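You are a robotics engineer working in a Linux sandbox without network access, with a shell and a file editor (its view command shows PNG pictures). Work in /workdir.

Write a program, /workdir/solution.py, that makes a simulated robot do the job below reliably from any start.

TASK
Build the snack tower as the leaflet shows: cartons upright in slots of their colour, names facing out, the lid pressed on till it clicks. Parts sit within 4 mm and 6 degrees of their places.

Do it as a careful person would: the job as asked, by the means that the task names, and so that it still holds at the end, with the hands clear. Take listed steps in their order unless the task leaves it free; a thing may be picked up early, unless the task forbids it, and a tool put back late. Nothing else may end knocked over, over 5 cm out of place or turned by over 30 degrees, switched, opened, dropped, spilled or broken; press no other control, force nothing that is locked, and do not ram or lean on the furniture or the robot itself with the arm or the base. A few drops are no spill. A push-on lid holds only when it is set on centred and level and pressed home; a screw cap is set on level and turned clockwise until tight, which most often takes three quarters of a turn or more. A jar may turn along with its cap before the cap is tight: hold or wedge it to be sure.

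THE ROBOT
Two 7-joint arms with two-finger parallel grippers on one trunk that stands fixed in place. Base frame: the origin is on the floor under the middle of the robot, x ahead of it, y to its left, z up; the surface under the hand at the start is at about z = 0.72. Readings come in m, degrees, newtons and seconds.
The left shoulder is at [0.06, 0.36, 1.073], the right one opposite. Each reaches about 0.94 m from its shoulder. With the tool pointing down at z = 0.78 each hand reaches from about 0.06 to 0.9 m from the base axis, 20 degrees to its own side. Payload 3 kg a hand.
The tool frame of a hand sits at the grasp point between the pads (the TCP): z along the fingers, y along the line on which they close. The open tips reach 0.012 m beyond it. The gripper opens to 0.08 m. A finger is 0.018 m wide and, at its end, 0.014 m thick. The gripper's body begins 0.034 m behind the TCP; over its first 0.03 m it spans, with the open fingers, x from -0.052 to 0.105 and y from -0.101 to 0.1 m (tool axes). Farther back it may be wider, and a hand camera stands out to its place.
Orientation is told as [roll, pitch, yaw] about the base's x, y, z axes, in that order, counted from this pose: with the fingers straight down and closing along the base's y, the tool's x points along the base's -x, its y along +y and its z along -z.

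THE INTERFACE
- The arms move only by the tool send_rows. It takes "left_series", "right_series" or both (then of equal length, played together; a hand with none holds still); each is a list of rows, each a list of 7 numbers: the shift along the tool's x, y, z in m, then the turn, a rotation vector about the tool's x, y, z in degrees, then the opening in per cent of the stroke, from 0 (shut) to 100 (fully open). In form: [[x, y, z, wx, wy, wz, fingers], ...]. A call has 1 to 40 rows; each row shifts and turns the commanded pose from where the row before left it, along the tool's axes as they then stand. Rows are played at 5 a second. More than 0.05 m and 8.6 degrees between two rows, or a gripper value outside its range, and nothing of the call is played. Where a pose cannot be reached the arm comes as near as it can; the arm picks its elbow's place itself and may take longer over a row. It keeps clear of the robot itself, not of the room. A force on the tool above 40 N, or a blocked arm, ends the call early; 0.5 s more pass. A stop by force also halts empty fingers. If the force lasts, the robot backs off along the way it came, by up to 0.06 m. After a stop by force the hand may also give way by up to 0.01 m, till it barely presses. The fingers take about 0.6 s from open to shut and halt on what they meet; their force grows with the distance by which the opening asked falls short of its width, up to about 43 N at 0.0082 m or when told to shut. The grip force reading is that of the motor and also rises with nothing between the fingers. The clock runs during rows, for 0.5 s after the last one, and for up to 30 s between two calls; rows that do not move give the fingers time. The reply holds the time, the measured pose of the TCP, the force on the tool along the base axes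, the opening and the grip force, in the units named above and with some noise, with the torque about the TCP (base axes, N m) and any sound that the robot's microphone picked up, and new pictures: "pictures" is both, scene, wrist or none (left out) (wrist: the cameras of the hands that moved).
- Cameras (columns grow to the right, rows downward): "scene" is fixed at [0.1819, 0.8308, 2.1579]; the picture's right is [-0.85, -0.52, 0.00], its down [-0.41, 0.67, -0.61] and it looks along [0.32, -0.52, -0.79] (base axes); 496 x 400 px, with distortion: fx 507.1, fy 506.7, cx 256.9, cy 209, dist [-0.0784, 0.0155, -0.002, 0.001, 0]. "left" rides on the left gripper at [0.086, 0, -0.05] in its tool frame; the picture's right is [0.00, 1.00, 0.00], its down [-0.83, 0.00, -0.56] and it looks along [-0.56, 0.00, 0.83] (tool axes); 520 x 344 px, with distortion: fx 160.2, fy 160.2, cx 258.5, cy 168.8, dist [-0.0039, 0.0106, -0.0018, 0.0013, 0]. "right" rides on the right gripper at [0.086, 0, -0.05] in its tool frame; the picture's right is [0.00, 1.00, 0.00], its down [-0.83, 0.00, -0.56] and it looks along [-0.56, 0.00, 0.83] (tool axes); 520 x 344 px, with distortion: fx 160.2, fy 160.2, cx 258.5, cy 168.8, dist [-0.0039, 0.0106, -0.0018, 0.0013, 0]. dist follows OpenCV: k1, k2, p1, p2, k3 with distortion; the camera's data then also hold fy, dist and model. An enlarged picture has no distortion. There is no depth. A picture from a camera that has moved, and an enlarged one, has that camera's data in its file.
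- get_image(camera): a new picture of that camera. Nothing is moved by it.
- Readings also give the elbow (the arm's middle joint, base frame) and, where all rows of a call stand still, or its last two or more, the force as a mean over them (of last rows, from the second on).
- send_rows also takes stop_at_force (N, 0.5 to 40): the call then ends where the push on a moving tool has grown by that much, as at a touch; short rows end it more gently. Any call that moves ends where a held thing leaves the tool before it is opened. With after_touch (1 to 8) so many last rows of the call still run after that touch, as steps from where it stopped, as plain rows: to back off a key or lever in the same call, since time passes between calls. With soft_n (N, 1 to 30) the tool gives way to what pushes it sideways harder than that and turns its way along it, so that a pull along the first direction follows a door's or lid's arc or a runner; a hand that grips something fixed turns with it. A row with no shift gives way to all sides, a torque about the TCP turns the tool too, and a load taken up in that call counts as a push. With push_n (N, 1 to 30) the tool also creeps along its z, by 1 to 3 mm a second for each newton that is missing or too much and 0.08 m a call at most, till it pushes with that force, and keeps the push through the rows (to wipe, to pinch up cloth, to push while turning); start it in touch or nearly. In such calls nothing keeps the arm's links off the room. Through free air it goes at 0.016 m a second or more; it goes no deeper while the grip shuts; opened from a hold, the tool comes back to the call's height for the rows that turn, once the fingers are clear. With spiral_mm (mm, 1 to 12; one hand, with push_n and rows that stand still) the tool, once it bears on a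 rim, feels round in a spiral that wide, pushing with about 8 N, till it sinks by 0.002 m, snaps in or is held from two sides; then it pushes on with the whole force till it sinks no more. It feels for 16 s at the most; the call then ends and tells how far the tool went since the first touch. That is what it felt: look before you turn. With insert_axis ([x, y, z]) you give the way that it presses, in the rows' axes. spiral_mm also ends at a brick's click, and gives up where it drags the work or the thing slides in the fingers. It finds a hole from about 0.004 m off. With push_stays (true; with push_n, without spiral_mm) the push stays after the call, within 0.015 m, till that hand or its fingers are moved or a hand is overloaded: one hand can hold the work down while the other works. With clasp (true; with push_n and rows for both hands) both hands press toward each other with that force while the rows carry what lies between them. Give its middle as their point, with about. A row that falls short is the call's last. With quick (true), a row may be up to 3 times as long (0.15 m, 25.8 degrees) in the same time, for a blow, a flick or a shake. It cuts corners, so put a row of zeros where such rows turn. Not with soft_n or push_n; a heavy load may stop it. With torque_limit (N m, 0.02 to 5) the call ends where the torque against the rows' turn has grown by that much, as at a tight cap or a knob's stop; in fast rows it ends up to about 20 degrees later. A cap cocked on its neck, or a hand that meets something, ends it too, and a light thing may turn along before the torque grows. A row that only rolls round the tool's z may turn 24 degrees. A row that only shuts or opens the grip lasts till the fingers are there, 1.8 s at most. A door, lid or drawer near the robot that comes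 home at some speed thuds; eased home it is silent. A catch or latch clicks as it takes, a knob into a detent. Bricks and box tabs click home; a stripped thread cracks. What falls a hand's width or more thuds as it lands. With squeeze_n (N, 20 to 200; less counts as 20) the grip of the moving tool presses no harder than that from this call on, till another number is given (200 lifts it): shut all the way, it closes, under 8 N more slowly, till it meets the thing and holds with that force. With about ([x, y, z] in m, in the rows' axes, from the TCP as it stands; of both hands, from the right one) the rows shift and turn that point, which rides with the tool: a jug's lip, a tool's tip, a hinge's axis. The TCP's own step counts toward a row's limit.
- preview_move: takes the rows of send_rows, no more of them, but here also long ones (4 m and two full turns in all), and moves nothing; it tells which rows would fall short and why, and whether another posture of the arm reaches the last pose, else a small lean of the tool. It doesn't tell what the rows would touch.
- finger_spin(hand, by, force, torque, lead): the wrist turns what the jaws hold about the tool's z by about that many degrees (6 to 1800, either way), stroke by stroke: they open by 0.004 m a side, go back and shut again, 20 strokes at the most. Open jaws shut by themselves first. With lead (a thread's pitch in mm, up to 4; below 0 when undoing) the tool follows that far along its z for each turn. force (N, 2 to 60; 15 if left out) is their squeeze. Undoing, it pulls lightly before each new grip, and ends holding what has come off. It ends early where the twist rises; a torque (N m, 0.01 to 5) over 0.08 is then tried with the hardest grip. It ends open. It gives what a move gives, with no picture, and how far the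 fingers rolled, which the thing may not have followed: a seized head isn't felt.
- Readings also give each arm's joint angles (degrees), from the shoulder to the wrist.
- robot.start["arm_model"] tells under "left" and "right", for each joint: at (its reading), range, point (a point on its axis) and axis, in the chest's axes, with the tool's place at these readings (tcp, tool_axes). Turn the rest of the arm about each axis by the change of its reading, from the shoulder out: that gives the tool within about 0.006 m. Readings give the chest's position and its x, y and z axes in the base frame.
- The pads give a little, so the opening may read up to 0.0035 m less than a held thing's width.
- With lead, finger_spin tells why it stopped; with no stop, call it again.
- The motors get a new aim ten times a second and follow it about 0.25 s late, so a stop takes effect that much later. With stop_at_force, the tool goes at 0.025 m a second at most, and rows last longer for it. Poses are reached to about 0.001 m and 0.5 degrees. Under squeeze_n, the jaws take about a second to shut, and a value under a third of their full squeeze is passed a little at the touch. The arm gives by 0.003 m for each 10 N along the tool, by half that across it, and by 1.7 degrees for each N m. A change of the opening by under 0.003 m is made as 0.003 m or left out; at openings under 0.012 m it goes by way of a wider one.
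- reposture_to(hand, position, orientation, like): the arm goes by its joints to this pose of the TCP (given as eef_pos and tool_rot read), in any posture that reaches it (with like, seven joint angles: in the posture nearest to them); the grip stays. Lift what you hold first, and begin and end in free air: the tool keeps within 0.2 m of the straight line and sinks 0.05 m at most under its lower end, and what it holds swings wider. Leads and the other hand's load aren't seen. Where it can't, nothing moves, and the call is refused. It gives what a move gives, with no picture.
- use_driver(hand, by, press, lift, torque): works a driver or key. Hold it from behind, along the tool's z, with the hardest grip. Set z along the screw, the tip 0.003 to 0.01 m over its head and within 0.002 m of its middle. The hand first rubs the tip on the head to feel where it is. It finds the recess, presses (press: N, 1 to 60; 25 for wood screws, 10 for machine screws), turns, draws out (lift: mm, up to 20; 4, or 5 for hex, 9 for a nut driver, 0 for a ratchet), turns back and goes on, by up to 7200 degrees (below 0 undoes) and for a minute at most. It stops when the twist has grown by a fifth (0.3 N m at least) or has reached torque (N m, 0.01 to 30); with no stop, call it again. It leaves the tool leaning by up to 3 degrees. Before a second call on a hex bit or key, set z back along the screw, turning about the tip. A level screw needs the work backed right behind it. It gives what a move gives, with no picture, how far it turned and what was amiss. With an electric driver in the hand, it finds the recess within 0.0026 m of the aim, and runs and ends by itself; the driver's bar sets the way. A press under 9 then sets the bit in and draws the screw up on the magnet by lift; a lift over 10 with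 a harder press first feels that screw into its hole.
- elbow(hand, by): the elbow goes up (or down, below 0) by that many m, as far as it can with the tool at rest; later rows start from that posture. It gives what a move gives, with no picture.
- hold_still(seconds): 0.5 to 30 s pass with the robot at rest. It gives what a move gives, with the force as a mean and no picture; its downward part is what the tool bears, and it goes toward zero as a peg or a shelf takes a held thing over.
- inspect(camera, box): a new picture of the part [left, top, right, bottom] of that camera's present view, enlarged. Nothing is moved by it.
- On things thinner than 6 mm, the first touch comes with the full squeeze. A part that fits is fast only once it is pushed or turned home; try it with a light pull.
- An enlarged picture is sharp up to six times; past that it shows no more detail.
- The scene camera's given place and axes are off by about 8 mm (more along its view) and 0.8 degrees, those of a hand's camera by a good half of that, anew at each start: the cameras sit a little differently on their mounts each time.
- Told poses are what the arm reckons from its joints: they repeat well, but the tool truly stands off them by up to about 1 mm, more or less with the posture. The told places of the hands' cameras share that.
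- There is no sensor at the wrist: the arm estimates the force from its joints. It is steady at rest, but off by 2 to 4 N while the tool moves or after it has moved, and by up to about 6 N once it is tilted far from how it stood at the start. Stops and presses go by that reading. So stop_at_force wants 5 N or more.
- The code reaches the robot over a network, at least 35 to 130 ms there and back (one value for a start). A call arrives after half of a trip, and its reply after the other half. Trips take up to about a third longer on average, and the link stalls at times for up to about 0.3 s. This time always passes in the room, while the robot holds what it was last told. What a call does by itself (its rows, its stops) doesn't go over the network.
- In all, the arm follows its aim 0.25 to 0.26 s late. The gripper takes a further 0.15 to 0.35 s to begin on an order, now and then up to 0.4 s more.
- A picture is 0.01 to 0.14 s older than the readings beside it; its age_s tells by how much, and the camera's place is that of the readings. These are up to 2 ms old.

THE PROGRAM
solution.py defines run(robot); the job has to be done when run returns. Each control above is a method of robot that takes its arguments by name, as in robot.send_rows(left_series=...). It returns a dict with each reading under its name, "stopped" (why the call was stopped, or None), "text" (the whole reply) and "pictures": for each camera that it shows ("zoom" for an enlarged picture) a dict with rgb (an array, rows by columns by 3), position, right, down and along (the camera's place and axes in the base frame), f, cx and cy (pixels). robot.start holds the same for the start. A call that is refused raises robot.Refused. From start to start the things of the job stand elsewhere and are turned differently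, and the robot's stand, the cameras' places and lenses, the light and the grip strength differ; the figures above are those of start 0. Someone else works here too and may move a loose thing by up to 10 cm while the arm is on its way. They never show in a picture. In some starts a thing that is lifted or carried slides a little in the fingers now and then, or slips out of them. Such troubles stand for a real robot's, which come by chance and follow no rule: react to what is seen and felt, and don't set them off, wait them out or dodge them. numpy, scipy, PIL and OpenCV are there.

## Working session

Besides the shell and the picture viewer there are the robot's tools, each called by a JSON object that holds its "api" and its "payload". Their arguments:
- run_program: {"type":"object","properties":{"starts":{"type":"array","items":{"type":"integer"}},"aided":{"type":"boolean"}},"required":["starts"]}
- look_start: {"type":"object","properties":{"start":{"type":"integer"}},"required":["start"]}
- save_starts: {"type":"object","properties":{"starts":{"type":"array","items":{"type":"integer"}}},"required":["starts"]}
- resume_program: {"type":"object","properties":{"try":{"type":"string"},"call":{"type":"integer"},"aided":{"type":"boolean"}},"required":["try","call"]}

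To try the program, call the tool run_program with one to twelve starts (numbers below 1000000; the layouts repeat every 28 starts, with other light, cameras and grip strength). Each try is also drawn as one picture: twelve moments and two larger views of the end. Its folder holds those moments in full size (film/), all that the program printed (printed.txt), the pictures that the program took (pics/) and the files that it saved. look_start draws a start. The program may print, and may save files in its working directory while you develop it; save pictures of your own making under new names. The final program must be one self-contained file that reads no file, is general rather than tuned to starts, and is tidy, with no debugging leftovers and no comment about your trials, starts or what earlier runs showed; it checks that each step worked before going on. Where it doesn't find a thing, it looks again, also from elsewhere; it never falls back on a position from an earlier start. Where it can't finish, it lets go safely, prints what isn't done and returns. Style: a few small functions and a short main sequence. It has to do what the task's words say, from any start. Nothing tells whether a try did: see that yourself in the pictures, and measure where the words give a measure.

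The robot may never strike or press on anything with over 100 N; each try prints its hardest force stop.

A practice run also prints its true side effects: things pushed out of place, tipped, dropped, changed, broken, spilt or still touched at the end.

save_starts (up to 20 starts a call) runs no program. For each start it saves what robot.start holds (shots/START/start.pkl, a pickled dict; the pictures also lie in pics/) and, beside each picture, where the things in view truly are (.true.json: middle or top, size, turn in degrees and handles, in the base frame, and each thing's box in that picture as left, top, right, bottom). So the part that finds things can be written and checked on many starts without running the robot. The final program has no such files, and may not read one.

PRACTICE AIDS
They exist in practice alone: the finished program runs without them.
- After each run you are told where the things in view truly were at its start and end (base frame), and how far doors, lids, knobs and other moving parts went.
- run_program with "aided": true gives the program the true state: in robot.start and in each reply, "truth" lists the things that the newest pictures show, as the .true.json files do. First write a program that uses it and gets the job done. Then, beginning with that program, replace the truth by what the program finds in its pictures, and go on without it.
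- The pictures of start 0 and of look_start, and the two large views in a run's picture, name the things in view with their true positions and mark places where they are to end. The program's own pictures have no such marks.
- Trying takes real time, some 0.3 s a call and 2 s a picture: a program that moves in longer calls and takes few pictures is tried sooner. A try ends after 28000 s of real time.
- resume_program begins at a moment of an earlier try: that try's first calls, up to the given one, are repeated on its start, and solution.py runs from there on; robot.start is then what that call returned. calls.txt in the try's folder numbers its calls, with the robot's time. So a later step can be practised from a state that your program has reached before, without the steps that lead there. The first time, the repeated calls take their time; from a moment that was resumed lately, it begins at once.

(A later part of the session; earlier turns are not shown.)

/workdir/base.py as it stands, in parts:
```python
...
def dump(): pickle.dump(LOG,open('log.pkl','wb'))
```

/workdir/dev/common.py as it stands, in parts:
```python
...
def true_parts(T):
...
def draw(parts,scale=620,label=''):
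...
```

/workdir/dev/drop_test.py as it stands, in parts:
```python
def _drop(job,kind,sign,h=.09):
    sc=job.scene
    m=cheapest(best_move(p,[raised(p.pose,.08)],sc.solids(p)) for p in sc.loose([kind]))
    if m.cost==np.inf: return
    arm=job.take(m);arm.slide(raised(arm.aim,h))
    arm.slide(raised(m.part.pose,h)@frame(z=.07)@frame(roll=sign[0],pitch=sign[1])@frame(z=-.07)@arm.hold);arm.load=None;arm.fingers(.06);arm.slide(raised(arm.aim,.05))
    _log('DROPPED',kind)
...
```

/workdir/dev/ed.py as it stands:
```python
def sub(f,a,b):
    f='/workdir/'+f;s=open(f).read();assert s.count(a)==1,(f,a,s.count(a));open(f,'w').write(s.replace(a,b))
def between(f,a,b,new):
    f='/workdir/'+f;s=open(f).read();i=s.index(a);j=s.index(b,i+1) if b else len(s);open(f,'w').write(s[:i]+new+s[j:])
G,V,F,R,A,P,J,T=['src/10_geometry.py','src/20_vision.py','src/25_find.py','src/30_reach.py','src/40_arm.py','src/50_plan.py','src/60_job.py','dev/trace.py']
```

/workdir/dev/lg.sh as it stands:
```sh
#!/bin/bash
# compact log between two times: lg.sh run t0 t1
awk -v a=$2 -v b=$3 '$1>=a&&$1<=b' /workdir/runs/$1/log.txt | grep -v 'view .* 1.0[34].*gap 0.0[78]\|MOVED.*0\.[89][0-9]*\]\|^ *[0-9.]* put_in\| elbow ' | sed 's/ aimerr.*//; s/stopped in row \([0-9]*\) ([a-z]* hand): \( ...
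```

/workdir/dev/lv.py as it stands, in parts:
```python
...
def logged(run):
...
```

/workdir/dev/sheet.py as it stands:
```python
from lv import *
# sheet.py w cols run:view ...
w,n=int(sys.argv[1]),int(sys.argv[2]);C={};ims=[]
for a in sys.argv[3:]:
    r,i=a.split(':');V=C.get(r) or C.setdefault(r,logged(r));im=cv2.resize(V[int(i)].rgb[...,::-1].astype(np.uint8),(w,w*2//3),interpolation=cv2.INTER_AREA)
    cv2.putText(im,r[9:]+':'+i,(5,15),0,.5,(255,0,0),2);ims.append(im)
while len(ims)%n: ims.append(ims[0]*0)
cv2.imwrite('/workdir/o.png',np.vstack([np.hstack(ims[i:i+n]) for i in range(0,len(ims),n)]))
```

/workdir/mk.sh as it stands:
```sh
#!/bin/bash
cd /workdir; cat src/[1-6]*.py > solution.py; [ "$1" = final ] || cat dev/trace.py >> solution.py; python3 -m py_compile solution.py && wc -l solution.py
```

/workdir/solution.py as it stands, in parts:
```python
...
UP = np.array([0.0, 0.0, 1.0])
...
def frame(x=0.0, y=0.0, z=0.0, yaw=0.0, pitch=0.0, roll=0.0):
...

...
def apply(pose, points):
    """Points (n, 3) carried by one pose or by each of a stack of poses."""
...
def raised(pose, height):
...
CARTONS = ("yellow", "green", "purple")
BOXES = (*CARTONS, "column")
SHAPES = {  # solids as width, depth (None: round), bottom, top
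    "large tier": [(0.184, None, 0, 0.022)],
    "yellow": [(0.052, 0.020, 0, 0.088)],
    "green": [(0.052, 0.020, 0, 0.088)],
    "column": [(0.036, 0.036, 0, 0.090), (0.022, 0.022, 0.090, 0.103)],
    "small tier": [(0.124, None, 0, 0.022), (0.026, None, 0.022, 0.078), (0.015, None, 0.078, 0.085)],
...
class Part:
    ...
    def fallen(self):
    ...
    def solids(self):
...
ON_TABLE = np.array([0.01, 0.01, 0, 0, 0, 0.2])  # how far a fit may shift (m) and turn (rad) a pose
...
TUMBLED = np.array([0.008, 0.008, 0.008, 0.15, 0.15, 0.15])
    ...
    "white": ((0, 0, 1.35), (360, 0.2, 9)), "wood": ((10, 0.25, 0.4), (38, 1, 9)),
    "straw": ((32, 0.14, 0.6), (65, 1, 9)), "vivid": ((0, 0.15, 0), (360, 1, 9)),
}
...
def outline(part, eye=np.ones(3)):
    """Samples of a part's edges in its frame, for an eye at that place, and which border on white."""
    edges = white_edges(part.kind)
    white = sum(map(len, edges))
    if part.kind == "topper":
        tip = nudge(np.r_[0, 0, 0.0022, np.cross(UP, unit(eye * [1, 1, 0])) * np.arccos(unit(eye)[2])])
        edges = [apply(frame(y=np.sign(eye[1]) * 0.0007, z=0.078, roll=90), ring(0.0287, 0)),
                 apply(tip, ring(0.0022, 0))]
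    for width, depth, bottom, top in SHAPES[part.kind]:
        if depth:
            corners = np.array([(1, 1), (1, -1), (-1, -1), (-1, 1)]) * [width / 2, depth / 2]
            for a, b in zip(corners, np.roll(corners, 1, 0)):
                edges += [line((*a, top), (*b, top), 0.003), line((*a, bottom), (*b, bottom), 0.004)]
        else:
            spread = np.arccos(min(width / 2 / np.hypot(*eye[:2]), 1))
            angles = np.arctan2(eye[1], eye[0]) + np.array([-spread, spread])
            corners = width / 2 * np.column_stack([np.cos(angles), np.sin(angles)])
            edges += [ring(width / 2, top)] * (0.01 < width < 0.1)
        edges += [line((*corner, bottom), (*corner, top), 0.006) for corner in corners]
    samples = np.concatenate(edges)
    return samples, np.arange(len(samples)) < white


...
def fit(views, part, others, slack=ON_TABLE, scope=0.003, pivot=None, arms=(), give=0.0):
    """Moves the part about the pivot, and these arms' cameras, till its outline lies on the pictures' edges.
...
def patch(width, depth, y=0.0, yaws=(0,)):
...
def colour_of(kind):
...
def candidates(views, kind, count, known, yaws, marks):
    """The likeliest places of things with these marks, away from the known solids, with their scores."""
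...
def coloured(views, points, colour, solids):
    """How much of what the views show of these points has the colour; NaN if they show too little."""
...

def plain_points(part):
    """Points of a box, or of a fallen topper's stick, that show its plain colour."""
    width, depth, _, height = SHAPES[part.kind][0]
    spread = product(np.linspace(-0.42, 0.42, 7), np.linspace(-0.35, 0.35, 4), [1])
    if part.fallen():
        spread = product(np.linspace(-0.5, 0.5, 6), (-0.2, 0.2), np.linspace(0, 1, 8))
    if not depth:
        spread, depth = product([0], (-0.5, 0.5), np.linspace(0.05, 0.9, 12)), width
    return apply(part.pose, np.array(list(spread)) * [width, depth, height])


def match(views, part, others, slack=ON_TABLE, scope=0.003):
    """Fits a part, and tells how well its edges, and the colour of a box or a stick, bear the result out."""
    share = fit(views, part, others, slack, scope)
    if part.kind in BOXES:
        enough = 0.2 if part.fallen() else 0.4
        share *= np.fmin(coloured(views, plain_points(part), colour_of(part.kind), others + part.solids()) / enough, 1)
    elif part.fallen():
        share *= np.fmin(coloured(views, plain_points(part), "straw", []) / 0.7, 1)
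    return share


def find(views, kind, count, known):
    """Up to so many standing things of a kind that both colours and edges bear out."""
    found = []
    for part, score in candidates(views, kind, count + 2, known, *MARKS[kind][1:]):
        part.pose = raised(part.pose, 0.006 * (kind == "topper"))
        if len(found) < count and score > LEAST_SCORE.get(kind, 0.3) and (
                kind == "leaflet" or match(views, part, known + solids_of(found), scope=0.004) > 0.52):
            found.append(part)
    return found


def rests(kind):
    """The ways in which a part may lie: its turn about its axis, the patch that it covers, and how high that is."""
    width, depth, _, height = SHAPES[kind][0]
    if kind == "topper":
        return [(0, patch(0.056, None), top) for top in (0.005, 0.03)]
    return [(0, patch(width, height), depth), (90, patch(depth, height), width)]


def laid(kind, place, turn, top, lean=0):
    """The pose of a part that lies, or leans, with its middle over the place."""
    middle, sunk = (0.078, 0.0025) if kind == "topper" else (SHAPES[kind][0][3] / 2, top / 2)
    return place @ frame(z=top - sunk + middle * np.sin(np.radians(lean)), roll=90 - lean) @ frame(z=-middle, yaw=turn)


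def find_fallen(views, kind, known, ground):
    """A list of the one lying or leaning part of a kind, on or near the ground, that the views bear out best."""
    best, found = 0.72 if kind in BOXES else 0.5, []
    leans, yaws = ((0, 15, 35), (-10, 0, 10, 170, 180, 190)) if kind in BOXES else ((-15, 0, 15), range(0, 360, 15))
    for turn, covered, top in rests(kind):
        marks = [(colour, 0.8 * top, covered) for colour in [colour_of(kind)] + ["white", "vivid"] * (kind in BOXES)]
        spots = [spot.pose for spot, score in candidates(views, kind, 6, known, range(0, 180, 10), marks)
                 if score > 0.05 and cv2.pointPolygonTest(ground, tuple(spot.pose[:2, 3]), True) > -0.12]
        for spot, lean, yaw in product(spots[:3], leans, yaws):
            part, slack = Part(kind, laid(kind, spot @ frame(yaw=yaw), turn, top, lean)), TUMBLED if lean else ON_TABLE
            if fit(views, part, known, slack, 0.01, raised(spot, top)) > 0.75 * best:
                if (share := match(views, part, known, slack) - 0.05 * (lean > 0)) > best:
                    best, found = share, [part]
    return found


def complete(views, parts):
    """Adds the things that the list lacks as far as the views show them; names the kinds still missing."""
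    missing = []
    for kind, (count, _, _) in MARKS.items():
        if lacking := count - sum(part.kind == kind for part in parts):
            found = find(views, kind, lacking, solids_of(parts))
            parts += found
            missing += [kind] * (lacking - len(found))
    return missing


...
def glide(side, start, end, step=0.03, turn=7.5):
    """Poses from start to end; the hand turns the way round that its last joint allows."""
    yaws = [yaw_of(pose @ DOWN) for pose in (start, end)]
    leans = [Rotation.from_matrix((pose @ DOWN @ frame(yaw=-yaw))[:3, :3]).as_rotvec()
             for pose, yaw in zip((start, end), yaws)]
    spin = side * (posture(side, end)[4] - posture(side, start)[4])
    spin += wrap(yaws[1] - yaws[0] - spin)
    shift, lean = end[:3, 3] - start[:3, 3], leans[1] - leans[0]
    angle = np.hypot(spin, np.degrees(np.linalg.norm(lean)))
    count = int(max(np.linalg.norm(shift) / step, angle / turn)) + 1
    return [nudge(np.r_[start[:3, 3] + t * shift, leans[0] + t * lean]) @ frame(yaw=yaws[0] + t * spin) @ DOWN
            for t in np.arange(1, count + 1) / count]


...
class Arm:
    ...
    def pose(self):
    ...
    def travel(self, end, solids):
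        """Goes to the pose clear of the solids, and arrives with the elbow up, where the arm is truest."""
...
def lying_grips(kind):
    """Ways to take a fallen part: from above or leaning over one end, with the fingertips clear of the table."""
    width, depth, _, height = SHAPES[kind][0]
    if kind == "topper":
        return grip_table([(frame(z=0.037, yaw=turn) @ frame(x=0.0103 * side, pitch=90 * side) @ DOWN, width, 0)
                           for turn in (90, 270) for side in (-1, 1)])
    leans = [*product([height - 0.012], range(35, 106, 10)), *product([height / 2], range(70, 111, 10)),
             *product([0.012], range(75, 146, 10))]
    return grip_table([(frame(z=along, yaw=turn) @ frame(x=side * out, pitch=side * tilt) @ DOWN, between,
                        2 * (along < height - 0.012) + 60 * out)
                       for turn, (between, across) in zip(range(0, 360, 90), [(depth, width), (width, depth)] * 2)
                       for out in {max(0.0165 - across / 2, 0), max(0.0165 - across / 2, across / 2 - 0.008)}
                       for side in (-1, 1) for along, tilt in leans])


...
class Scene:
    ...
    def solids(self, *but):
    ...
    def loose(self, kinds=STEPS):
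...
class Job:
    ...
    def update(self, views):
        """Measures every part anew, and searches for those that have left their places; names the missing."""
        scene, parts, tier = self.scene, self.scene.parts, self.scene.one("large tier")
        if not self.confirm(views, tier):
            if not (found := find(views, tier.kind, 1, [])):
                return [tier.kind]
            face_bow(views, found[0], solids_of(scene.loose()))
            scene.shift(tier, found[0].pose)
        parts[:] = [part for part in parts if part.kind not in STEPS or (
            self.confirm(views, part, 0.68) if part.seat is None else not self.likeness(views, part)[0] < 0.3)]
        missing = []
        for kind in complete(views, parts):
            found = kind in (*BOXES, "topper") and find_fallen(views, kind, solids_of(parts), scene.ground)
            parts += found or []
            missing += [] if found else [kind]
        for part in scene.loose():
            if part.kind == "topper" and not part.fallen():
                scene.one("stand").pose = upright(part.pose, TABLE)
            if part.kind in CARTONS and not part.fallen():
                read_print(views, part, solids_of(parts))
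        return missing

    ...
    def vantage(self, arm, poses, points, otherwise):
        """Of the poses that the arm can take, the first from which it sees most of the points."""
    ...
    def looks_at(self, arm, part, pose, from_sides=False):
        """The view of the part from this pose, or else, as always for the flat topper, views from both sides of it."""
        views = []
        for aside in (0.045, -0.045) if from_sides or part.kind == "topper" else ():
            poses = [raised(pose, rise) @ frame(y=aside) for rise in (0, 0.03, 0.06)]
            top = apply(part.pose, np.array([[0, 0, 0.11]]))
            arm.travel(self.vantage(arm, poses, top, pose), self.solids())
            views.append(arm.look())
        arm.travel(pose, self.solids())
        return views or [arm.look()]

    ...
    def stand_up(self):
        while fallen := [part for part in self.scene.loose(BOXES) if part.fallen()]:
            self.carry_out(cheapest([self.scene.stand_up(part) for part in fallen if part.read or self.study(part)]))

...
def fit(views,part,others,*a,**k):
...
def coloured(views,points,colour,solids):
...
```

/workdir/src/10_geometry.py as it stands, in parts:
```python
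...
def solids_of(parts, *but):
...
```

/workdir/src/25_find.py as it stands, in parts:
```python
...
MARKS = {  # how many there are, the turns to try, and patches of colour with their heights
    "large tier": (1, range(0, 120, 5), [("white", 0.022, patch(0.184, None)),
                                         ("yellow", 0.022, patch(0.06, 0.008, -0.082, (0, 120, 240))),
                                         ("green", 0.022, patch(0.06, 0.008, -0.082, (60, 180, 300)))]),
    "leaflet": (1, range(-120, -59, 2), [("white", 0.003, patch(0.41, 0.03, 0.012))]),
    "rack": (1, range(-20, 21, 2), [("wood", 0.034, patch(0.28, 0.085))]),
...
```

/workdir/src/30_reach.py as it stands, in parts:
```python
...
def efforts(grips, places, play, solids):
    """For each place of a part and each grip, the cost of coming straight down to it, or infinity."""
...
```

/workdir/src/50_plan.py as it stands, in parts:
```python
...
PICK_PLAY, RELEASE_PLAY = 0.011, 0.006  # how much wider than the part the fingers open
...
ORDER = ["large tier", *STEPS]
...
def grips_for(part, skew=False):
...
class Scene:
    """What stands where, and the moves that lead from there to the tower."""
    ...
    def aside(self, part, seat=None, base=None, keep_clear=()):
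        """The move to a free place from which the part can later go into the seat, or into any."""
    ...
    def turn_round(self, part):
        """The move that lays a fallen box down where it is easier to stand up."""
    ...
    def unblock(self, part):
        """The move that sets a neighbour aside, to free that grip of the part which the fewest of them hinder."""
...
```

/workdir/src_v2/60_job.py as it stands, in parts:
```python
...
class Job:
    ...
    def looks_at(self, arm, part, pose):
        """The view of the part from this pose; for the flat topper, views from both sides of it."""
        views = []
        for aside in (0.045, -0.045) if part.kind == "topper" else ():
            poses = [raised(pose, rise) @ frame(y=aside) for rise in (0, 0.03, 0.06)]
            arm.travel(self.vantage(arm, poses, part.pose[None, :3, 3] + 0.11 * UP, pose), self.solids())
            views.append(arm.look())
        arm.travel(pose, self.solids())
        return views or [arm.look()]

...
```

```bash
cd /workdir/dev && python3 - <<'E'
from ed import *
between(F,'def plain_points(','def find(','''def match(views, part, others, slack=ON_TABLE, scope=0.003):
    """Fits a part, and tells how well its edges, and the colour of a box, bear the result out."""
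    share = fit(views, part, others, slack, scope)
    if part.kind in CARTONS or part.kind in BOXES and part.seat is None:
        width, depth, _, height = SHAPES[part.kind][0]
        plain, enough = product(np.linspace(-0.42, 0.42, 7), np.linspace(-0.35, 0.35, 4), [1]), 0.4
        if part.fallen():
            plain, enough = product(np.linspace(-0.5, 0.5, 6), (-0.2, 0.2), np.linspace(0, 1, 8)), 0.2
        points = apply(part.pose, np.array(list(plain)) * [width, depth, height])
        share *= np.fmin(coloured(views, points, colour_of(part.kind), others + part.solids()) / enough, 1)
    return share


''')
between(F,'def rests(','def complete(','''def rests(kind):
    """The ways in which a box may lie: its turn about its axis, the patch that it covers, and how high that is."""
    width, depth, _, height = SHAPES[kind][0]
    return [(0, patch(width, height), depth), (90, patch(depth, height), width)]


def laid(kind, place, turn, top, lean=0):
    """The pose of a box that lies, or leans, with its middle over the place."""
    middle = SHAPES[kind][0][3] / 2
    return place @ frame(z=top / 2 + middle * np.sin(np.radians(lean)), roll=90 - lean) @ frame(z=-middle, yaw=turn)


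def find_fallen(views, kind, known, ground):
    """A list of the one lying or leaning box of a kind, on or near the ground, that the views bear out best."""
    best, found = 0.72, []
    for turn, covered, top in rests(kind):
        marks = [(colour, 0.8 * top, covered) for colour in (colour_of(kind), "white", "vivid")]
        spots = [spot.pose for spot, score in candidates(views, kind, 6, known, range(0, 180, 10), marks)
                 if score > 0.05 and cv2.pointPolygonTest(ground, tuple(spot.pose[:2, 3]), True) > -0.12]
        for spot, lean, yaw in product(spots[:3], (0, 15, 35), (-10, 0, 10, 170, 180, 190)):
            part, slack = Part(kind, laid(kind, spot @ frame(yaw=yaw), turn, top, lean)), TUMBLED if lean else ON_TABLE
            if fit(views, part, known, slack, 0.01, raised(spot, top)) > 0.75 * best:
                if (share := match(views, part, known, slack) - 0.05 * (lean > 0)) > best:
                    best, found = share, [part]
    return found


''')
sub(V,'''"straw": ((32, 0.14, 0.6), (65, 1, 9)), ''','')
between(P,'''    if kind == "topper":
        return grip_table''','    leans = [','')
sub(P,'Ways to take a fallen part','Ways to take a fallen box')
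sub(J,'kind in (*BOXES, "topper") and find_fallen','kind in BOXES and find_fallen')
sub(J,'if part.kind == "topper" and not part.fallen():','if part.kind == "topper":')
sub(J,'self.scene.loose(BOXES) if part.fallen()','self.scene.loose() if part.fallen()')
sub(J,'''            top = apply(part.pose, np.array([[0, 0, 0.11]]))
            arm.travel(self.vantage(arm, poses, top, pose), self.solids())''','''            arm.travel(self.vantage(arm, poses, part.pose[None, :3, 3] + 0.11 * UP, pose), self.solids())''')
E
cd ..; ./mk.sh && cat dev/drop_test.py >> solution.py
```

```text
1502 solution.py
```

{"api": "run_program", "payload": {"starts": [56,59,64,67], "aided": true}}

```text
start 56: the program ran to its end; ended at 515 s after 197 calls; force stops 0; side effects: none; picture: runs/032_start56/film.png
truly, at the start (base frame, m): large round tier middle [0.796, -0.07, 0.731], turned -90.0 degrees; yellow wafer carton middle [0.611, -0.099, 0.764], turned -27.0 degrees; green cracker carton middle [0.803, 0.101, 0.764], turned 75.0 degrees; yellow wafer carton middle [0.573, 0.053, 0.764], turned 17.0 degrees; green cracker carton middle [0.697, 0.152, 0.764], turned -85.0 degrees; yellow wafer carton middle [0.58, 0.126, 0.764], turned 138.0 degrees; green cracker carton middle [0.889, 0.108, 0.764], turned 76.0 degrees; gold square column middle [0.624, -0.012, 0.771], turned 75.0 degrees; small round tier middle [0.835, -0.293, 0.762], turned -76.0 degrees; purple sweet carton middle [0.598, 0.221, 0.755], turned 129.0 degrees; purple sweet carton middle [0.614, -0.374, 0.755], turned -19.0 degrees; purple sweet carton middle [0.57, -0.237, 0.755], turned -124.0 degrees; purple sweet carton middle [0.724, -0.35, 0.755], turned 150.0 degrees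; pink thank-you topper middle [0.676, -0.346, 0.78], turned -90.0 degrees; round lid with gold knob middle [0.684, -0.234, 0.738], turned -94.0 degrees; banknote on a skewer middle [0.652, -0.5, 0.849], turned -90.0 degrees
truly, at the end (base frame, m): large round tier middle [0.796, -0.07, 0.731], turned -90.0 degrees; yellow wafer carton middle [0.611, -0.099, 0.764], turned -27.0 degrees; green cracker carton middle [0.803, 0.101, 0.764], turned 75.0 degrees; yellow wafer carton middle [0.57, -0.045, 0.764], turned 30.0 degrees; green cracker carton middle [0.646, -0.017, 0.764], turned -30.0 degrees; yellow wafer carton middle [0.575, 0.119, 0.764], turned 123.0 degrees; green cracker carton middle [0.889, 0.108, 0.764], turned 76.0 degrees; gold square column middle [0.776, -0.403, 0.738], turned -80.0 degrees; small round tier middle [0.835, -0.293, 0.762], turned -76.0 degrees; purple sweet carton middle [0.598, 0.221, 0.755], turned 129.0 degrees; purple sweet carton middle [0.614, -0.374, 0.755], turned -19.0 degrees; purple sweet carton middle [0.57, -0.237, 0.755], turned -124.0 degrees; purple sweet carton middle [0.718, -0.356, 0.755], turned 125.0 degrees; pink thank-you topper middle [0.676, -0.346, 0.78], turned -90.0 degrees; round lid with gold knob middle [0.684, -0.234, 0.738], turned -94.0 degrees; banknote on a skewer middle [0.592, -0.545, 0.849], turned -90.0 degrees
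yellow fallen: ['yellow']
green fallen: ['green']
column fallen: ['column']
STUCK no way to move the next part
real 437s cpu 101s views 56

start 59: the program ran to its end; ended at 448 s after 181 calls; force stops 0; side effects: none; picture: runs/032_start59/film.png
truly, at the start (base frame, m): large round tier middle [0.755, -0.103, 0.731], turned -3.0 degrees; yellow wafer carton middle [0.577, 0.124, 0.764], turned -70.0 degrees; green cracker carton middle [0.649, 0.103, 0.764], turned 68.0 degrees; yellow wafer carton middle [0.802, 0.049, 0.764], turned -63.0 degrees; green cracker carton middle [0.583, 0.05, 0.764], turned 101.0 degrees; yellow wafer carton middle [0.599, -0.109, 0.764], turned 38.0 degrees; green cracker carton middle [0.894, 0.102, 0.764], turned 62.0 degrees; gold square column middle [0.609, -0.19, 0.771], turned -107.0 degrees; small round tier middle [0.79, -0.41, 0.762], turned 165.0 degrees; purple sweet carton middle [0.807, -0.241, 0.755], turned -22.0 degrees; purple sweet carton middle [0.741, -0.253, 0.755], turned -25.0 degrees; purple sweet carton middle [0.669, -0.428, 0.755], turned -46.0 degrees; purple sweet carton middle [0.809, -0.298, 0.755], turned -166.0 degrees; pink thank-you topper middle [0.626, -0.395, 0.78], turned -90.0 degrees; round lid with gold knob middle [0.607, -0.288, 0.738], turned -90.0 degrees; banknote on a skewer middle [0.542, -0.595, 0.849], turned -90.0 degrees
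truly, at the end (base frame, m): large round tier middle [0.755, -0.103, 0.731], turned -3.0 degrees; yellow wafer carton middle [0.577, 0.124, 0.764], turned -70.0 degrees; green cracker carton middle [0.649, 0.103, 0.764], turned 68.0 degrees; yellow wafer carton middle [0.802, 0.049, 0.764], turned -63.0 degrees; green cracker carton middle [0.606, 0.053, 0.764], turned 103.0 degrees; yellow wafer carton middle [0.584, -0.045, 0.764], turned 30.0 degrees; green cracker carton middle [0.894, 0.102, 0.764], turned 62.0 degrees; gold square column middle [0.609, -0.19, 0.771], turned -107.0 degrees; small round tier middle [0.79, -0.41, 0.762], turned 165.0 degrees; purple sweet carton middle [0.813, -0.222, 0.728], turned -19.0 degrees; purple sweet carton middle [0.741, -0.253, 0.755], turned -25.0 degrees; purple sweet carton middle [0.669, -0.428, 0.755], turned -46.0 degrees; purple sweet carton middle [0.809, -0.298, 0.755], turned -166.0 degrees; pink thank-you topper middle [0.626, -0.395, 0.78], turned -90.0 degrees; round lid with gold knob middle [0.607, -0.288, 0.738], turned -90.0 degrees; banknote on a skewer middle [0.542, -0.595, 0.849], turned -90.0 degrees
yellow fallen: ['yellow']
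again the hand met something on its way to the yellow
yellow fallen: ['yellow']
green fallen: []
purple fallen: ['purple']
STUCK no way to move the next part
real 379s cpu 90s views 58

start 64: the program ran to its end; ended at 342 s after 115 calls; force stops 0; side effects: none; picture: runs/032_start64/film.png
truly, at the start (base frame, m): large round tier middle [0.798, -0.102, 0.731], turned -92.0 degrees; yellow wafer carton middle [0.568, -0.304, 0.764], turned 129.0 degrees; green cracker carton middle [0.589, -0.115, 0.764], turned -40.0 degrees; yellow wafer carton middle [0.578, 0.049, 0.764], turned 115.0 degrees; green cracker carton middle [0.66, 0.049, 0.764], turned -32.0 degrees; yellow wafer carton middle [0.718, 0.168, 0.764], turned -51.0 degrees; green cracker carton middle [0.853, 0.119, 0.764], turned 106.0 degrees; gold square column middle [0.768, 0.043, 0.771], turned -136.0 degrees; small round tier middle [0.826, -0.373, 0.762], turned -90.0 degrees; purple sweet carton middle [0.578, 0.117, 0.755], turned -101.0 degrees; purple sweet carton middle [0.584, -0.38, 0.755], turned 116.0 degrees; purple sweet carton middle [0.695, -0.505, 0.755], turned -18.0 degrees; purple sweet carton middle [0.721, -0.391, 0.755], turned -161.0 degrees; pink thank-you topper middle [0.676, -0.395, 0.78], turned -90.0 degrees; round lid with gold knob middle [0.686, -0.286, 0.738], turned -99.0 degrees; banknote on a skewer middle [0.592, -0.595, 0.849], turned -90.0 degrees
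truly, at the end (base frame, m): large round tier middle [0.798, -0.102, 0.731], turned -92.0 degrees; yellow wafer carton middle [0.568, -0.304, 0.764], turned 129.0 degrees; green cracker carton middle [0.589, -0.115, 0.764], turned -40.0 degrees; yellow wafer carton middle [0.578, 0.049, 0.764], turned 115.0 degrees; green cracker carton middle [0.579, 0.093, 0.756], turned -26.0 degrees; yellow wafer carton middle [0.718, 0.168, 0.764], turned -51.0 degrees; green cracker carton middle [0.853, 0.119, 0.764], turned 106.0 degrees; gold square column middle [0.768, 0.043, 0.771], turned -136.0 degrees; small round tier middle [0.826, -0.373, 0.762], turned -90.0 degrees; purple sweet carton middle [0.53, 0.131, 0.728], turned -109.0 degrees; purple sweet carton middle [0.584, -0.38, 0.755], turned 116.0 degrees; purple sweet carton middle [0.695, -0.505, 0.755], turned -18.0 degrees; purple sweet carton middle [0.721, -0.391, 0.755], turned -161.0 degrees; pink thank-you topper middle [0.676, -0.395, 0.78], turned -90.0 degrees; round lid with gold knob middle [0.686, -0.286, 0.738], turned -99.0 degrees; banknote on a skewer middle [0.592, -0.595, 0.849], turned -90.0 degrees
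STUCK not found: purple
real 372s cpu 161s views 39

start 67: the program ran to its end; ended at 761 s after 279 calls; force stops 0; side effects: none; picture: runs/032_start67/film.png
truly, at the start (base frame, m): large round tier middle [0.746, 0.03, 0.731], turned -90.0 degrees; yellow wafer carton middle [0.753, -0.155, 0.764], turned 77.0 degrees; green cracker carton middle [0.586, 0.187, 0.764], turned 48.0 degrees; yellow wafer carton middle [0.533, -0.036, 0.764], turned 156.0 degrees; green cracker carton middle [0.787, 0.171, 0.764], turned 100.0 degrees; yellow wafer carton middle [0.702, 0.172, 0.764], turned 123.0 degrees; green cracker carton middle [0.659, 0.273, 0.764], turned -109.0 degrees; gold square column middle [0.8, 0.281, 0.771], turned -95.0 degrees; small round tier middle [0.736, -0.265, 0.762], turned -176.0 degrees; purple sweet carton middle [0.568, -0.277, 0.755], turned -53.0 degrees; purple sweet carton middle [0.547, 0.025, 0.755], turned 126.0 degrees; purple sweet carton middle [0.604, -0.038, 0.755], turned 81.0 degrees; purple sweet carton middle [0.577, 0.083, 0.755], turned 168.0 degrees; pink thank-you topper middle [0.626, -0.245, 0.78], turned -90.0 degrees; round lid with gold knob middle [0.649, -0.128, 0.738], turned -89.0 degrees; banknote on a skewer middle [0.602, -0.4, 0.849], turned -90.0 degrees
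truly, at the end (base frame, m): large round tier middle [0.746, 0.03, 0.731], turned -90.0 degrees; yellow wafer carton middle [0.728, -0.152, 0.736], turned 78.0 degrees; green cracker carton middle [0.586, 0.187, 0.764], turned 48.0 degrees; yellow wafer carton middle [0.533, -0.036, 0.764], turned 156.0 degrees; green cracker carton middle [0.768, 0.158, 0.764], turned 94.0 degrees; yellow wafer carton middle [0.539, -0.118, 0.764], turned -180.0 degrees; green cracker carton middle [0.659, 0.273, 0.764], turned -109.0 degrees; gold square column middle [0.779, 0.256, 0.772], turned 0.0 degrees; small round tier middle [0.736, -0.265, 0.762], turned -176.0 degrees; purple sweet carton middle [0.568, -0.277, 0.755], turned -53.0 degrees; purple sweet carton middle [0.757, -0.151, 0.778], turned -148.0 degrees; purple sweet carton middle [0.608, -0.007, 0.739], turned -108.0 degrees; purple sweet carton middle [0.577, 0.083, 0.755], turned 168.0 degrees; pink thank-you topper middle [0.626, -0.245, 0.78], turned -90.0 degrees; round lid with gold knob middle [0.649, -0.128, 0.738], turned -90.0 degrees; banknote on a skewer middle [0.542, -0.445, 0.849], turned -90.0 degrees
green fallen: []
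column fallen: ['column']
yellow fallen: []
purple fallen: ['purple']
again the purple is not where it was set down
STUCK not found: purple
real 717s cpu 244s views 87
```

```bash
cd /workdir; for s in 56 59 64 67; do echo == $s; grep "RAISED\|take \|MOVED\|FALLEN\|DROPPED\|heard: [a-z]" runs/032_start$s/log.txt | sed 's/ call [0-9]*$//; s/stopped in row \([0-9]*\) ([a-z]* hand): \(.\{22\}\).*heard/row \1 \2 heard/' | cut -c1-150; done
```

```text
== 56
  73.4 take yellow cost 0.1 side -1 tilt 0 w52 (0.5729 0.0530 0.7200 y17.1 t0.0) -> None (0.5729 0.0530 0.8000 y17.1 t0.0)
 101.8 MOVED call 40 yellow wafer carton [0.585, 0.042, 0.73] 37.0 tilt 90
 103.2 DROPPED yellow
 145.9 FALLEN yellow (0.6111 0.0074 0.7300 y-142.7 t90.0)ERR [-0.5  0.4  0. ] yaw -180 tilt 90/90
 179.6 take column cost 5.2 side -1 tilt 0 w36 (0.6245 -0.0153 0.7200 y75.3 t0.0) -> None (0.7350 -0.3000 0.7200 y120.0 t0.0)
 215.5 take yellow cost 5.4 side -1 tilt 65 w52 (0.5600 0.0783 0.7300 y36.6 t90.0) -> None (0.5700 -0.0450 0.7200 y30.0 t0.0)
 242.1 take green cost 0.0 side 1 tilt 0 w20 (0.6964 0.1522 0.7200 y-83.9 t0.0) -> None (0.6964 0.1522 0.8000 y-83.9 t0.0)
 268.2 MOVED call 109 green cracker carton [0.628, 0.152, 0.729] -91.0 tilt 90
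 268.2 MOVED call 109 yellow wafer carton [0.577, 0.121, 0.764] 123.0 tilt 3
 269.6 DROPPED green
 307.0 FALLEN green (0.6708 0.1526 0.7300 y-90.0 t90.0)ERR [-1.2  0.6  1. ] yaw 1 tilt 90/90
 350.2 take green cost 9.5 side 1 tilt 115 w52 (0.6717 0.1521 0.7300 y-90.8 t90.0) -> None (0.6900 0.0460 0.7300 y180.0 t90.0)
 384.7 take green cost 3.5 side 1 tilt 55 w52 (0.6906 0.0484 0.7300 y179.3 t90.0) -> None (0.6450 -0.0150 0.7200 y-30.0 t0.0)
 410.5 take column cost 0.0 side -1 tilt 0 w36 (0.7333 -0.3008 0.7200 y119.3 t0.0) -> None (0.7333 -0.3008 0.8000 y119.3 t0.0)
 434.7 MOVED call 172 gold square column [0.776, -0.403, 0.738] -80.0 tilt 90
 434.7 MOVED call 172 purple sweet carton [0.719, -0.355, 0.755] 125.0 tilt 2
 436.1 DROPPED column
 476.7 FALLEN column (0.7655 -0.3530 0.7380 y9.9 t90.0)ERR [-1.6 -0.7  0. ] yaw 90 tilt 90/90
 476.7 RAISED Stuck no way to move the next part
== 59
  78.9 take yellow cost 0.2 side -1 tilt 10 w20 (0.5989 -0.1099 0.7200 y37.6 t0.0) -> None (0.5989 -0.1099 0.8000 y37.6 t0.0)
 106.2 MOVED call 46 yellow wafer carton [0.553, -0.05, 0.729] 38.0 tilt 90
 107.6 DROPPED yellow
 146.4 FALLEN yellow (0.5265 -0.0158 0.7300 y37.9 t90.0)ERR [ 0.5 -0.6  1. ] yaw -0 tilt 90/90
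 176.2 take yellow cost 10.3 side 1 tilt 90 w52 (0.5808 -0.0861 0.7300 y-142.4 t90.0) -> None (0.6231 -0.0380 0.7300 y-60.0 t90.0)
 190.6 RAISED Surprise the hand met something on its way to the yellow
 232.6 FALLEN yellow (0.5600 -0.1467 0.7300 y-143.5 t90.0)ERR [-0.2 -0.3  1. ] yaw 179 tilt 90/90
 259.9 take yellow cost 2.0 side -1 tilt 55 w52 (0.5597 -0.1470 0.7300 y-143.6 t90.0) -> None (0.5850 -0.0450 0.7200 y-150.0 t0.0)
 283.1 take green cost 0.1 side -1 tilt 0 w20 (0.5832 0.0494 0.7200 y101.5 t0.0) -> None (0.5832 0.0494 0.8000 y101.5 t0.0)
 296.5 MOVED call 125 green cracker carton [0.611, 0.054, 0.765] 103.0 tilt 6
 297.9 MOVED call 126 green cracker carton [0.607, 0.053, 0.764] 103.0 tilt 1
 297.9 DROPPED green
 337.4 take purple cost 0.0 side -1 tilt 0 w38 (0.8066 -0.2419 0.7200 y-21.9 t0.0) -> None (0.8066 -0.2419 0.8000 y-21.9 t0.0)
 364.1 MOVED call 155 purple sweet carton [0.813, -0.222, 0.728] -19.0 tilt 90
 365.5 DROPPED purple
 405.5 FALLEN purple (0.8248 -0.1891 0.7280 y-18.8 t90.0)ERR [ 0.5 -0.2  0. ] yaw 0 tilt 90/90
 440.2 RAISED Stuck no way to move the next part
== 64
  81.8 take green cost 0.0 side -1 tilt 0 w52 (0.6594 0.0487 0.7200 y-32.4 t0.0) -> None (0.6594 0.0487 0.8000 y-32.4 t0.0)
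 114.2 MOVED call 46 green cracker carton [0.579, 0.093, 0.756] -26.0 tilt 75
 114.2 MOVED call 46 purple sweet carton [0.53, 0.131, 0.728] -109.0 tilt 90
 115.6 DROPPED green
 152.5 FALLEN green (0.6169 0.0732 0.7441 y-25.8 t75.4)ERR [-0.2 -0.8 -0.8] yaw 0 tilt 75/75
 152.5 FALLEN purple
 224.3 FALLEN purple
 304.1 FALLEN purple
 304.1 RAISED Stuck not found: purple
== 67
  74.0 take green cost 0.0 side 1 tilt 0 w20 (0.7880 0.1708 0.7200 y100.0 t0.0) -> None (0.7880 0.1708 0.8000 y100.0 t0.0)
 101.3 MOVED call 40 green cracker carton [0.769, 0.158, 0.764] 94.0 tilt 1
 102.9 DROPPED green
 143.0 take column cost 0.0 side 1 tilt 0 w36 (0.8014 0.2809 0.7200 y84.7 t0.0) -> None (0.8014 0.2809 0.8000 y84.7 t0.0)
 171.7 MOVED call 72 gold square column [0.733, 0.262, 0.741] -65.0 tilt 90
 173.1 DROPPED column
 212.9 FALLEN column (0.7846 0.2721 0.7380 y-76.7 t90.0)ERR [1.5 0.2 0. ] yaw 0 tilt 90/90
 212.9 take yellow cost 5.3 side 1 tilt 0 w52 (0.7030 0.1723 0.7200 y124.0 t0.0) -> None (0.5400 -0.1200 0.7200 y180.0 t0.0)
 271.6 take column cost 6.9 side 1 tilt 95 w36 (0.7846 0.2721 0.7380 y-76.7 t90.0) -> None (0.7800 0.2400 0.7380 y180.0 t90.0)
 294.4 take column cost 0.6 side 1 tilt 35 w36 (0.7804 0.2448 0.7380 y-178.3 t90.0) -> None (0.7800 0.2550 0.7200 y0.0 t0.0)
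 320.8 take yellow cost 0.0 side -1 tilt 0 w52 (0.7534 -0.1555 0.7200 y77.0 t0.0) -> None (0.7534 -0.1555 0.8000 y77.0 t0.0)
 346.8 MOVED call 141 yellow wafer carton [0.728, -0.151, 0.736] 78.0 tilt 81
 348.2 DROPPED yellow
 389.7 take purple cost 0.1 side 1 tilt 0 w38 (0.6040 -0.0380 0.7200 y81.3 t0.0) -> None (0.6040 -0.0380 0.8000 y81.3 t0.0)
 412.2 MOVED call 172 purple sweet carton [0.608, -0.007, 0.739] 82.0 tilt 90
 413.6 DROPPED purple
 461.7 FALLEN purple (0.6032 -0.0415 0.7390 y-98.9 t90.0)ERR [0.6 0.1 0. ] yaw 9 tilt 90/90
 503.1 take purple cost 6.2 side -1 tilt 10 w38 (0.5475 0.0252 0.7200 y125.8 t0.0) -> None (0.7500 -0.1500 0.7200 y-150.0 t0.0)
 534.7 RAISED Surprise the purple is not where it was set down
 578.1 FALLEN purple
 649.1 FALLEN purple
 722.9 FALLEN purple
 722.9 RAISED Stuck not found: purple
```

```bash
cd /workdir; dev/lg.sh 032_start67 346 390 | cut -c1-150; dev/lg.sh 032_start59 176 191 | cut -c1-150; cd dev; cat > t_x.py <<'E'
from lv import *
ims=[]
for run in ('032_start56','032_start59'):
    V=logged(run);W=V[-8:] if run[-2:]=='56' else V[-9:-1];parts=V[-1].parts;k='column' if run[-2:]=='56' else 'purple'
    sc=Scene(V[14].parts)
    if not any(p.fallen() for p in parts):
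        T=true_parts(V[-1].truth);parts=[p for p in parts if p.kind!=k]
        parts+=find_fallen(W,k,solids_of(parts),sc.ground)
    sc.parts=parts;p=[p for p in parts if p.fallen()][0];pickle.dump((sc.ground,[(q.kind,q.pose) for q in parts]),open(f'/tmp/{run}.pkl','wb'))
    ims.append(draw(parts,label=run))
    G=grips_for(p);print(run,'now',np.isfinite(efforts(G,[p.pose],PICK_PLAY,sc.solids(p))).sum(),'alone',np.isfinite(efforts(G,[p.pose],PICK_PLAY,sc.solids(*sc.loose(ORDER[:-1])))).sum(),sc.aside(p).cost,sc.turn_round(p).cost,sc.unblock(p).cost)
cv2.imwrite('/workdir/o.png',np.hstack(ims))
E
python3 t_x.py
```

```text
 MOVED call 141 yellow wafer carton [0.728, -0.151, 0.736] 78.0 tilt 81
 DROPPED yellow
 empty_hands call 142
 survey call 142
 confirm yellow 0.51 [-2.4 -1.3 0.0 | 0.0 0.0 3.7] ERR [25.5 -5.4 28. ] yaw 2 tilt 81/0
 <genexpr> yellow 0.55 [1.8 0.2 0.0 | 0.0 0.0 -2.8] ERR [ 20.7 -33.2 28. ] yaw -0 tilt 81/0
 <genexpr> yellow 0.50 [0.7 0.4 0.0 | 0.0 0.0 -1.4] ERR [ 21.9 -24.4 28. ] yaw 1 tilt 81/0
 <genexpr> yellow 0.50 [-3.0 0.6 0.0 | 0.0 0.0 1.3] ERR [ 22.7 -18.1 28. ] yaw 4 tilt 81/0
 <genexpr> yellow 0.50 [1.2 -0.3 0.0 | 0.0 0.0 1.7] ERR [27.6 5.5 28. ] yaw 4 tilt 81/0
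 <genexpr> yellow 0.44 [-0.5 0.3 0.0 | 0.0 0.0 -1.1] ERR [28.5 13.9 28. ] yaw 1 tilt 81/0
 <genexpr> yellow 0.46 [-4.1 -0.3 0.0 | 0.0 0.0 5.6] ERR [30.1 20.1 28. ] yaw 8 tilt 81/0
 stand_up call 162
 take purple cost 0.1 side 1 tilt 0 w38 (0.6040 -0.0380 0.7200 y81.3 t0.0) -> None (0.6040 -0.0380 0.8000 y81.3 t0.0) call
176 v23 c69 e14  confirm yellow 0.60 [0.1 0.0 0.8 | 0.0 -0.3 -0.0] ERR [ 0.9 -1.3 1. ] yaw -0 tilt 90/90
 <genexpr> yellow 0.32 [1.0 0.0 -0.3 | 0.0 -1.1 -0.0] ERR [-22.9 -19.2 1. ] yaw -1 tilt 90/90
 <genexpr> yellow 0.36 [-0.0 0.0 0.1 | 0.0 0.6 0.0] ERR [-14.5 -13.3 1. ] yaw 0 tilt 90/90
 <genexpr> yellow 0.33 [2.5 0.0 -1.2 | 0.0 -3.1 -0.0] ERR [-7.6 -6.3 1. ] yaw -3 tilt 90/90
 <genexpr> yellow 0.48 [-4.7 0.0 -0.2 | 0.0 1.2 0.0] ERR [5.7 2.7 1. ] yaw 1 tilt 90/90
 <genexpr> yellow 0.25 [2.7 0.0 0.1 | 0.0 -0.6 -0.0] ERR [18.6 12.3 1. ] yaw -1 tilt 90/90
 <genexpr> yellow 0.22 [2.6 0.0 0.6 | 0.0 -2.2 -0.0] ERR [25.8 17.2 1. ] yaw -3 tilt 90/90
 contrasts yellow [ 0. -0.8]
 take yellow cost 10.3 side 1 tilt 90 w52 (0.5808 -0.0861 0.7300 y-142.4 t90.0) -> None (0.6231 -0.0380 0.7300 y-60.0 t90.
179 v24 c71 e4  confirm yellow 0.48 [-0.0 0.0 0.2 | -0.0 -0.1 0.0] ERR [ 0.9 -1.1 1. ] yaw 180 tilt 90/90
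 <genexpr> yellow 0.29 [-0.1 0.0 0.7 | 0.0 -1.1 0.0] ERR [24.9 18.3 1. ] yaw 178 tilt 90/90
 <genexpr> yellow 0.27 [-1.8 0.0 1.0 | 0.0 -0.6 0.0] ERR [18. 13.3 1. ] yaw 179 tilt 90/90
 <genexpr> yellow 0.39 [0.6 0.0 1.0 | 0.0 -0.3 0.0] ERR [7.9 5.6 1. ] yaw 179 tilt 90/90
 <genexpr> yellow 0.32 [-0.6 0.0 0.2 | 0.0 -0.7 0.0] ERR [-6.3 -6.4 1. ] yaw 179 tilt 90/90
 <genexpr> yellow 0.27 [1.8 0.0 0.5 | 0.0 -1.0 0.0] ERR [-16.1 -13.5 1. ] yaw 179 tilt 90/90
 <genexpr> yellow 0.33 [1.3 0.0 0.8 | 0.0 -1.8 0.0] ERR [-23.3 -18.7 1. ] yaw 178 tilt 90/90
181 v25 c73 e4 183 v26 c75 e3  confirm yellow 0.64 [-0.5 0.0 0.4 | -0.0 0.3 -0.0] ERR [ 0.9 -0.8 1. ] yaw 180 tilt 90/90
 <genexpr> yellow 0.37 [0.5 0.0 0.6 | 0.0 -0.4 0.0] ERR [24. 18. 1.] yaw 180 tilt 90/90
 <genexpr> yellow 0.39 [-2.0 0.0 0.5 | 0.0 1.1 -0.0] ERR [17.3 12.6 1. ] yaw -179 tilt 90/90
 <genexpr> yellow 0.52 [-2.3 0.0 0.2 | 0.0 0.3 -0.0] ERR [10.2 6.8 1. ] yaw -180 tilt 90/90
 <genexpr> yellow 0.43 [-0.8 0.0 0.2 | 0.0 -0.6 0.0] ERR [-6.1 -6. 1. ] yaw 179 tilt 90/90
 <genexpr> yellow 0.34 [-0.7 0.0 0.2 | 0.0 -0.2 0.0] ERR [-14.3 -12.4 1. ] yaw 180 tilt 90/90
 <genexpr> yellow 0.32 [1.2 0.0 0.6 | 0.0 -1.5 0.0] ERR [-23.2 -18.7 1. ] yaw 178 tilt 90/90
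 !call 78 left row 8 the force on the tool F [-0.5, 0.3, 0.0] [0.5539, -0.0505, 0.751] gap 0.0629
 RAISED Surprise the hand met something on its way to the yellow
 empty_hands call 79
 survey call 79
032_start56 now 0 alone 0 inf inf inf
032_start59 now 2 alone 18 inf inf 5.475526476796795
```

View /workdir/o.png

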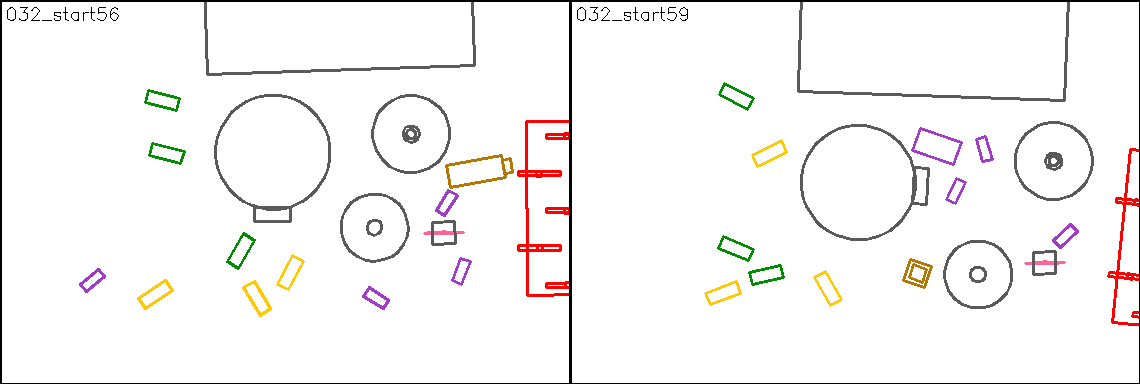

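```bash
cd /workdir; dev/lg.sh 032_start59 405 441 | grep -v genexpr | cut -c1-150; cd dev; cat > t_x.py <<'E'
from lv import *
R={}
for run in sys.argv[1:]:
    V=logged(run);W=V[:8];parts=V[14].parts or V[16].parts
    arms=list({v.arm for v in W})
    for a in arms: a.mount=np.eye(4)
    for tier,_ in candidates(W,'large tier',5,[],*MARKS['large tier'][1:]):
        if fit(W,tier,[],scope=.008,arms=arms)>.5: break
    _m=match
    def match(views,part,*a,**k):
        r=_m(views,part,*a,**k);d=min(np.linalg.norm(p.pose[:2,3]-part.pose[:2,3]) for p in parts if p.kind==part.kind)
        R.setdefault((part.kind,d<.008),[]).append(round(r,2));return r
    import common;common.match=match
    print(run,complete(W,[tier]),flush=True);common.match=match=_m
for k in sorted(R): print(k,len(R[k]),sorted(R[k])[:8] if k[1] else sorted(R[k])[::-1][:8])
E
export OMP_NUM_THREADS=1; python3 t_x.py 025_start28 025_start30 025_start31 025_start32 025_start33 025_start34 025_start36 025_start37 031_start57 031_start58 > /tmp/a & python3 t_x.py 025_start38 025_start39 025_start40 025_start41 031_start61 031_start63 032_start56 032_start59 032_start64 032_start67 | grep -v '\[\]$'; wait; grep -v '\[\]$' /tmp/a; python3 sheet.py 420 4 032_start59:54 032_start59:55 032_start59:56 032_start59:57
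```

```text
 confirm purple 0.58 [0.9 -1.9 0.0 | 0.0 0.0 6.3] ERR [ -5.8 -20.8 27. ] yaw 3 tilt 90/0
 FALLEN purple (0.8248 -0.1891 0.7280 y-18.8 t90.0)ERR [ 0.5 -0.2 0. ] yaw 0 tilt 90/90
 stand_up call 176
 study call 176
440 v57 c179 e11  confirm purple 0.79 [0.3 0.0 0.6 | 0.0 -0.1 -0.0] ERR [ 0.6 -0.8 0. ] yaw 0 tilt 90/90
 contrasts purple [ 0. -0.8]
 RAISED Stuck no way to move the next part
 withdraw call 179
 empty_hands call 179
('column', np.True_) 10 [np.float64(0.82), np.float64(0.85), np.float64(0.85), np.float64(0.87), np.float64(0.89), np.float64(0.89), np.float64(0.89), np.float64(0.9)]
('green', np.True_) 30 [np.float64(0.87), np.float64(0.88), np.float64(0.91), np.float64(0.91), np.float64(0.91), np.float64(0.91), np.float64(0.92), np.float64(0.92)]
('lid', np.True_) 10 [np.float64(0.87), np.float64(0.91), np.float64(0.95), np.float64(0.96), np.float64(0.96), np.float64(0.96), np.float64(0.96), np.float64(0.97)]
('purple', np.True_) 40 [np.float64(0.74), np.float64(0.82), np.float64(0.83), np.float64(0.85), np.float64(0.87), np.float64(0.88), np.float64(0.88), np.float64(0.89)]
('rack', np.True_) 10 [np.float64(0.65), np.float64(0.89), np.float64(0.92), np.float64(0.95), np.float64(0.96), np.float64(0.97), np.float64(0.97), np.float64(0.97)]
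('small tier', np.True_) 10 [np.float64(0.67), np.float64(0.78), np.float64(0.8), np.float64(0.82), np.float64(0.83), np.float64(0.83), np.float64(0.84), np.float64(0.84)]
('topper', np.True_) 10 [np.float64(0.78), np.float64(0.8), np.float64(0.82), np.float64(0.83), np.float64(0.83), np.float64(0.84), np.float64(0.85), np.float64(0.86)]
('yellow', np.True_) 30 [np.float64(0.84), np.float64(0.86), np.float64(0.87), np.float64(0.87), np.float64(0.87), np.float64(0.87), np.float64(0.88), np.float64(0.88)]
('column', np.True_) 10 [np.float64(0.82), np.float64(0.85), np.float64(0.86), np.float64(0.88), np.float64(0.89), np.float64(0.89), np.float64(0.9), np.float64(0.9)]
('green', np.True_) 30 [np.float64(0.85), np.float64(0.85), np.float64(0.87), np.float64(0.88), np.float64(0.9), np.float64(0.9), np.float64(0.91), np.float64(0.91)]
('lid', np.True_) 10 [np.float64(0.9), np.float64(0.93), np.float64(0.94), np.float64(0.95), np.float64(0.95), np.float64(0.95), np.float64(0.95), np.float64(0.96)]
('purple', np.True_) 40 [np.float64(0.85), np.float64(0.86), np.float64(0.87), np.float64(0.88), np.float64(0.88), np.float64(0.89), np.float64(0.9), np.float64(0.9)]
('rack', np.True_) 10 [np.float64(0.86), np.float64(0.88), np.float64(0.89), np.float64(0.94), np.float64(0.94), np.float64(0.94), np.float64(0.94), np.float64(0.96)]
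('small tier', np.True_) 10 [np.float64(0.76), np.float64(0.76), np.float64(0.81), np.float64(0.81), np.float64(0.83), np.float64(0.84), np.float64(0.85), np.float64(0.86)]
('topper', np.True_) 10 [np.float64(0.78), np.float64(0.81), np.float64(0.82), np.float64(0.82), np.float64(0.82), np.float64(0.84), np.float64(0.85), np.float64(0.87)]
('yellow', np.True_) 30 [np.float64(0.79), np.float64(0.82), np.float64(0.83), np.float64(0.84), np.float64(0.85), np.float64(0.85), np.float64(0.86), np.float64(0.86)]
```

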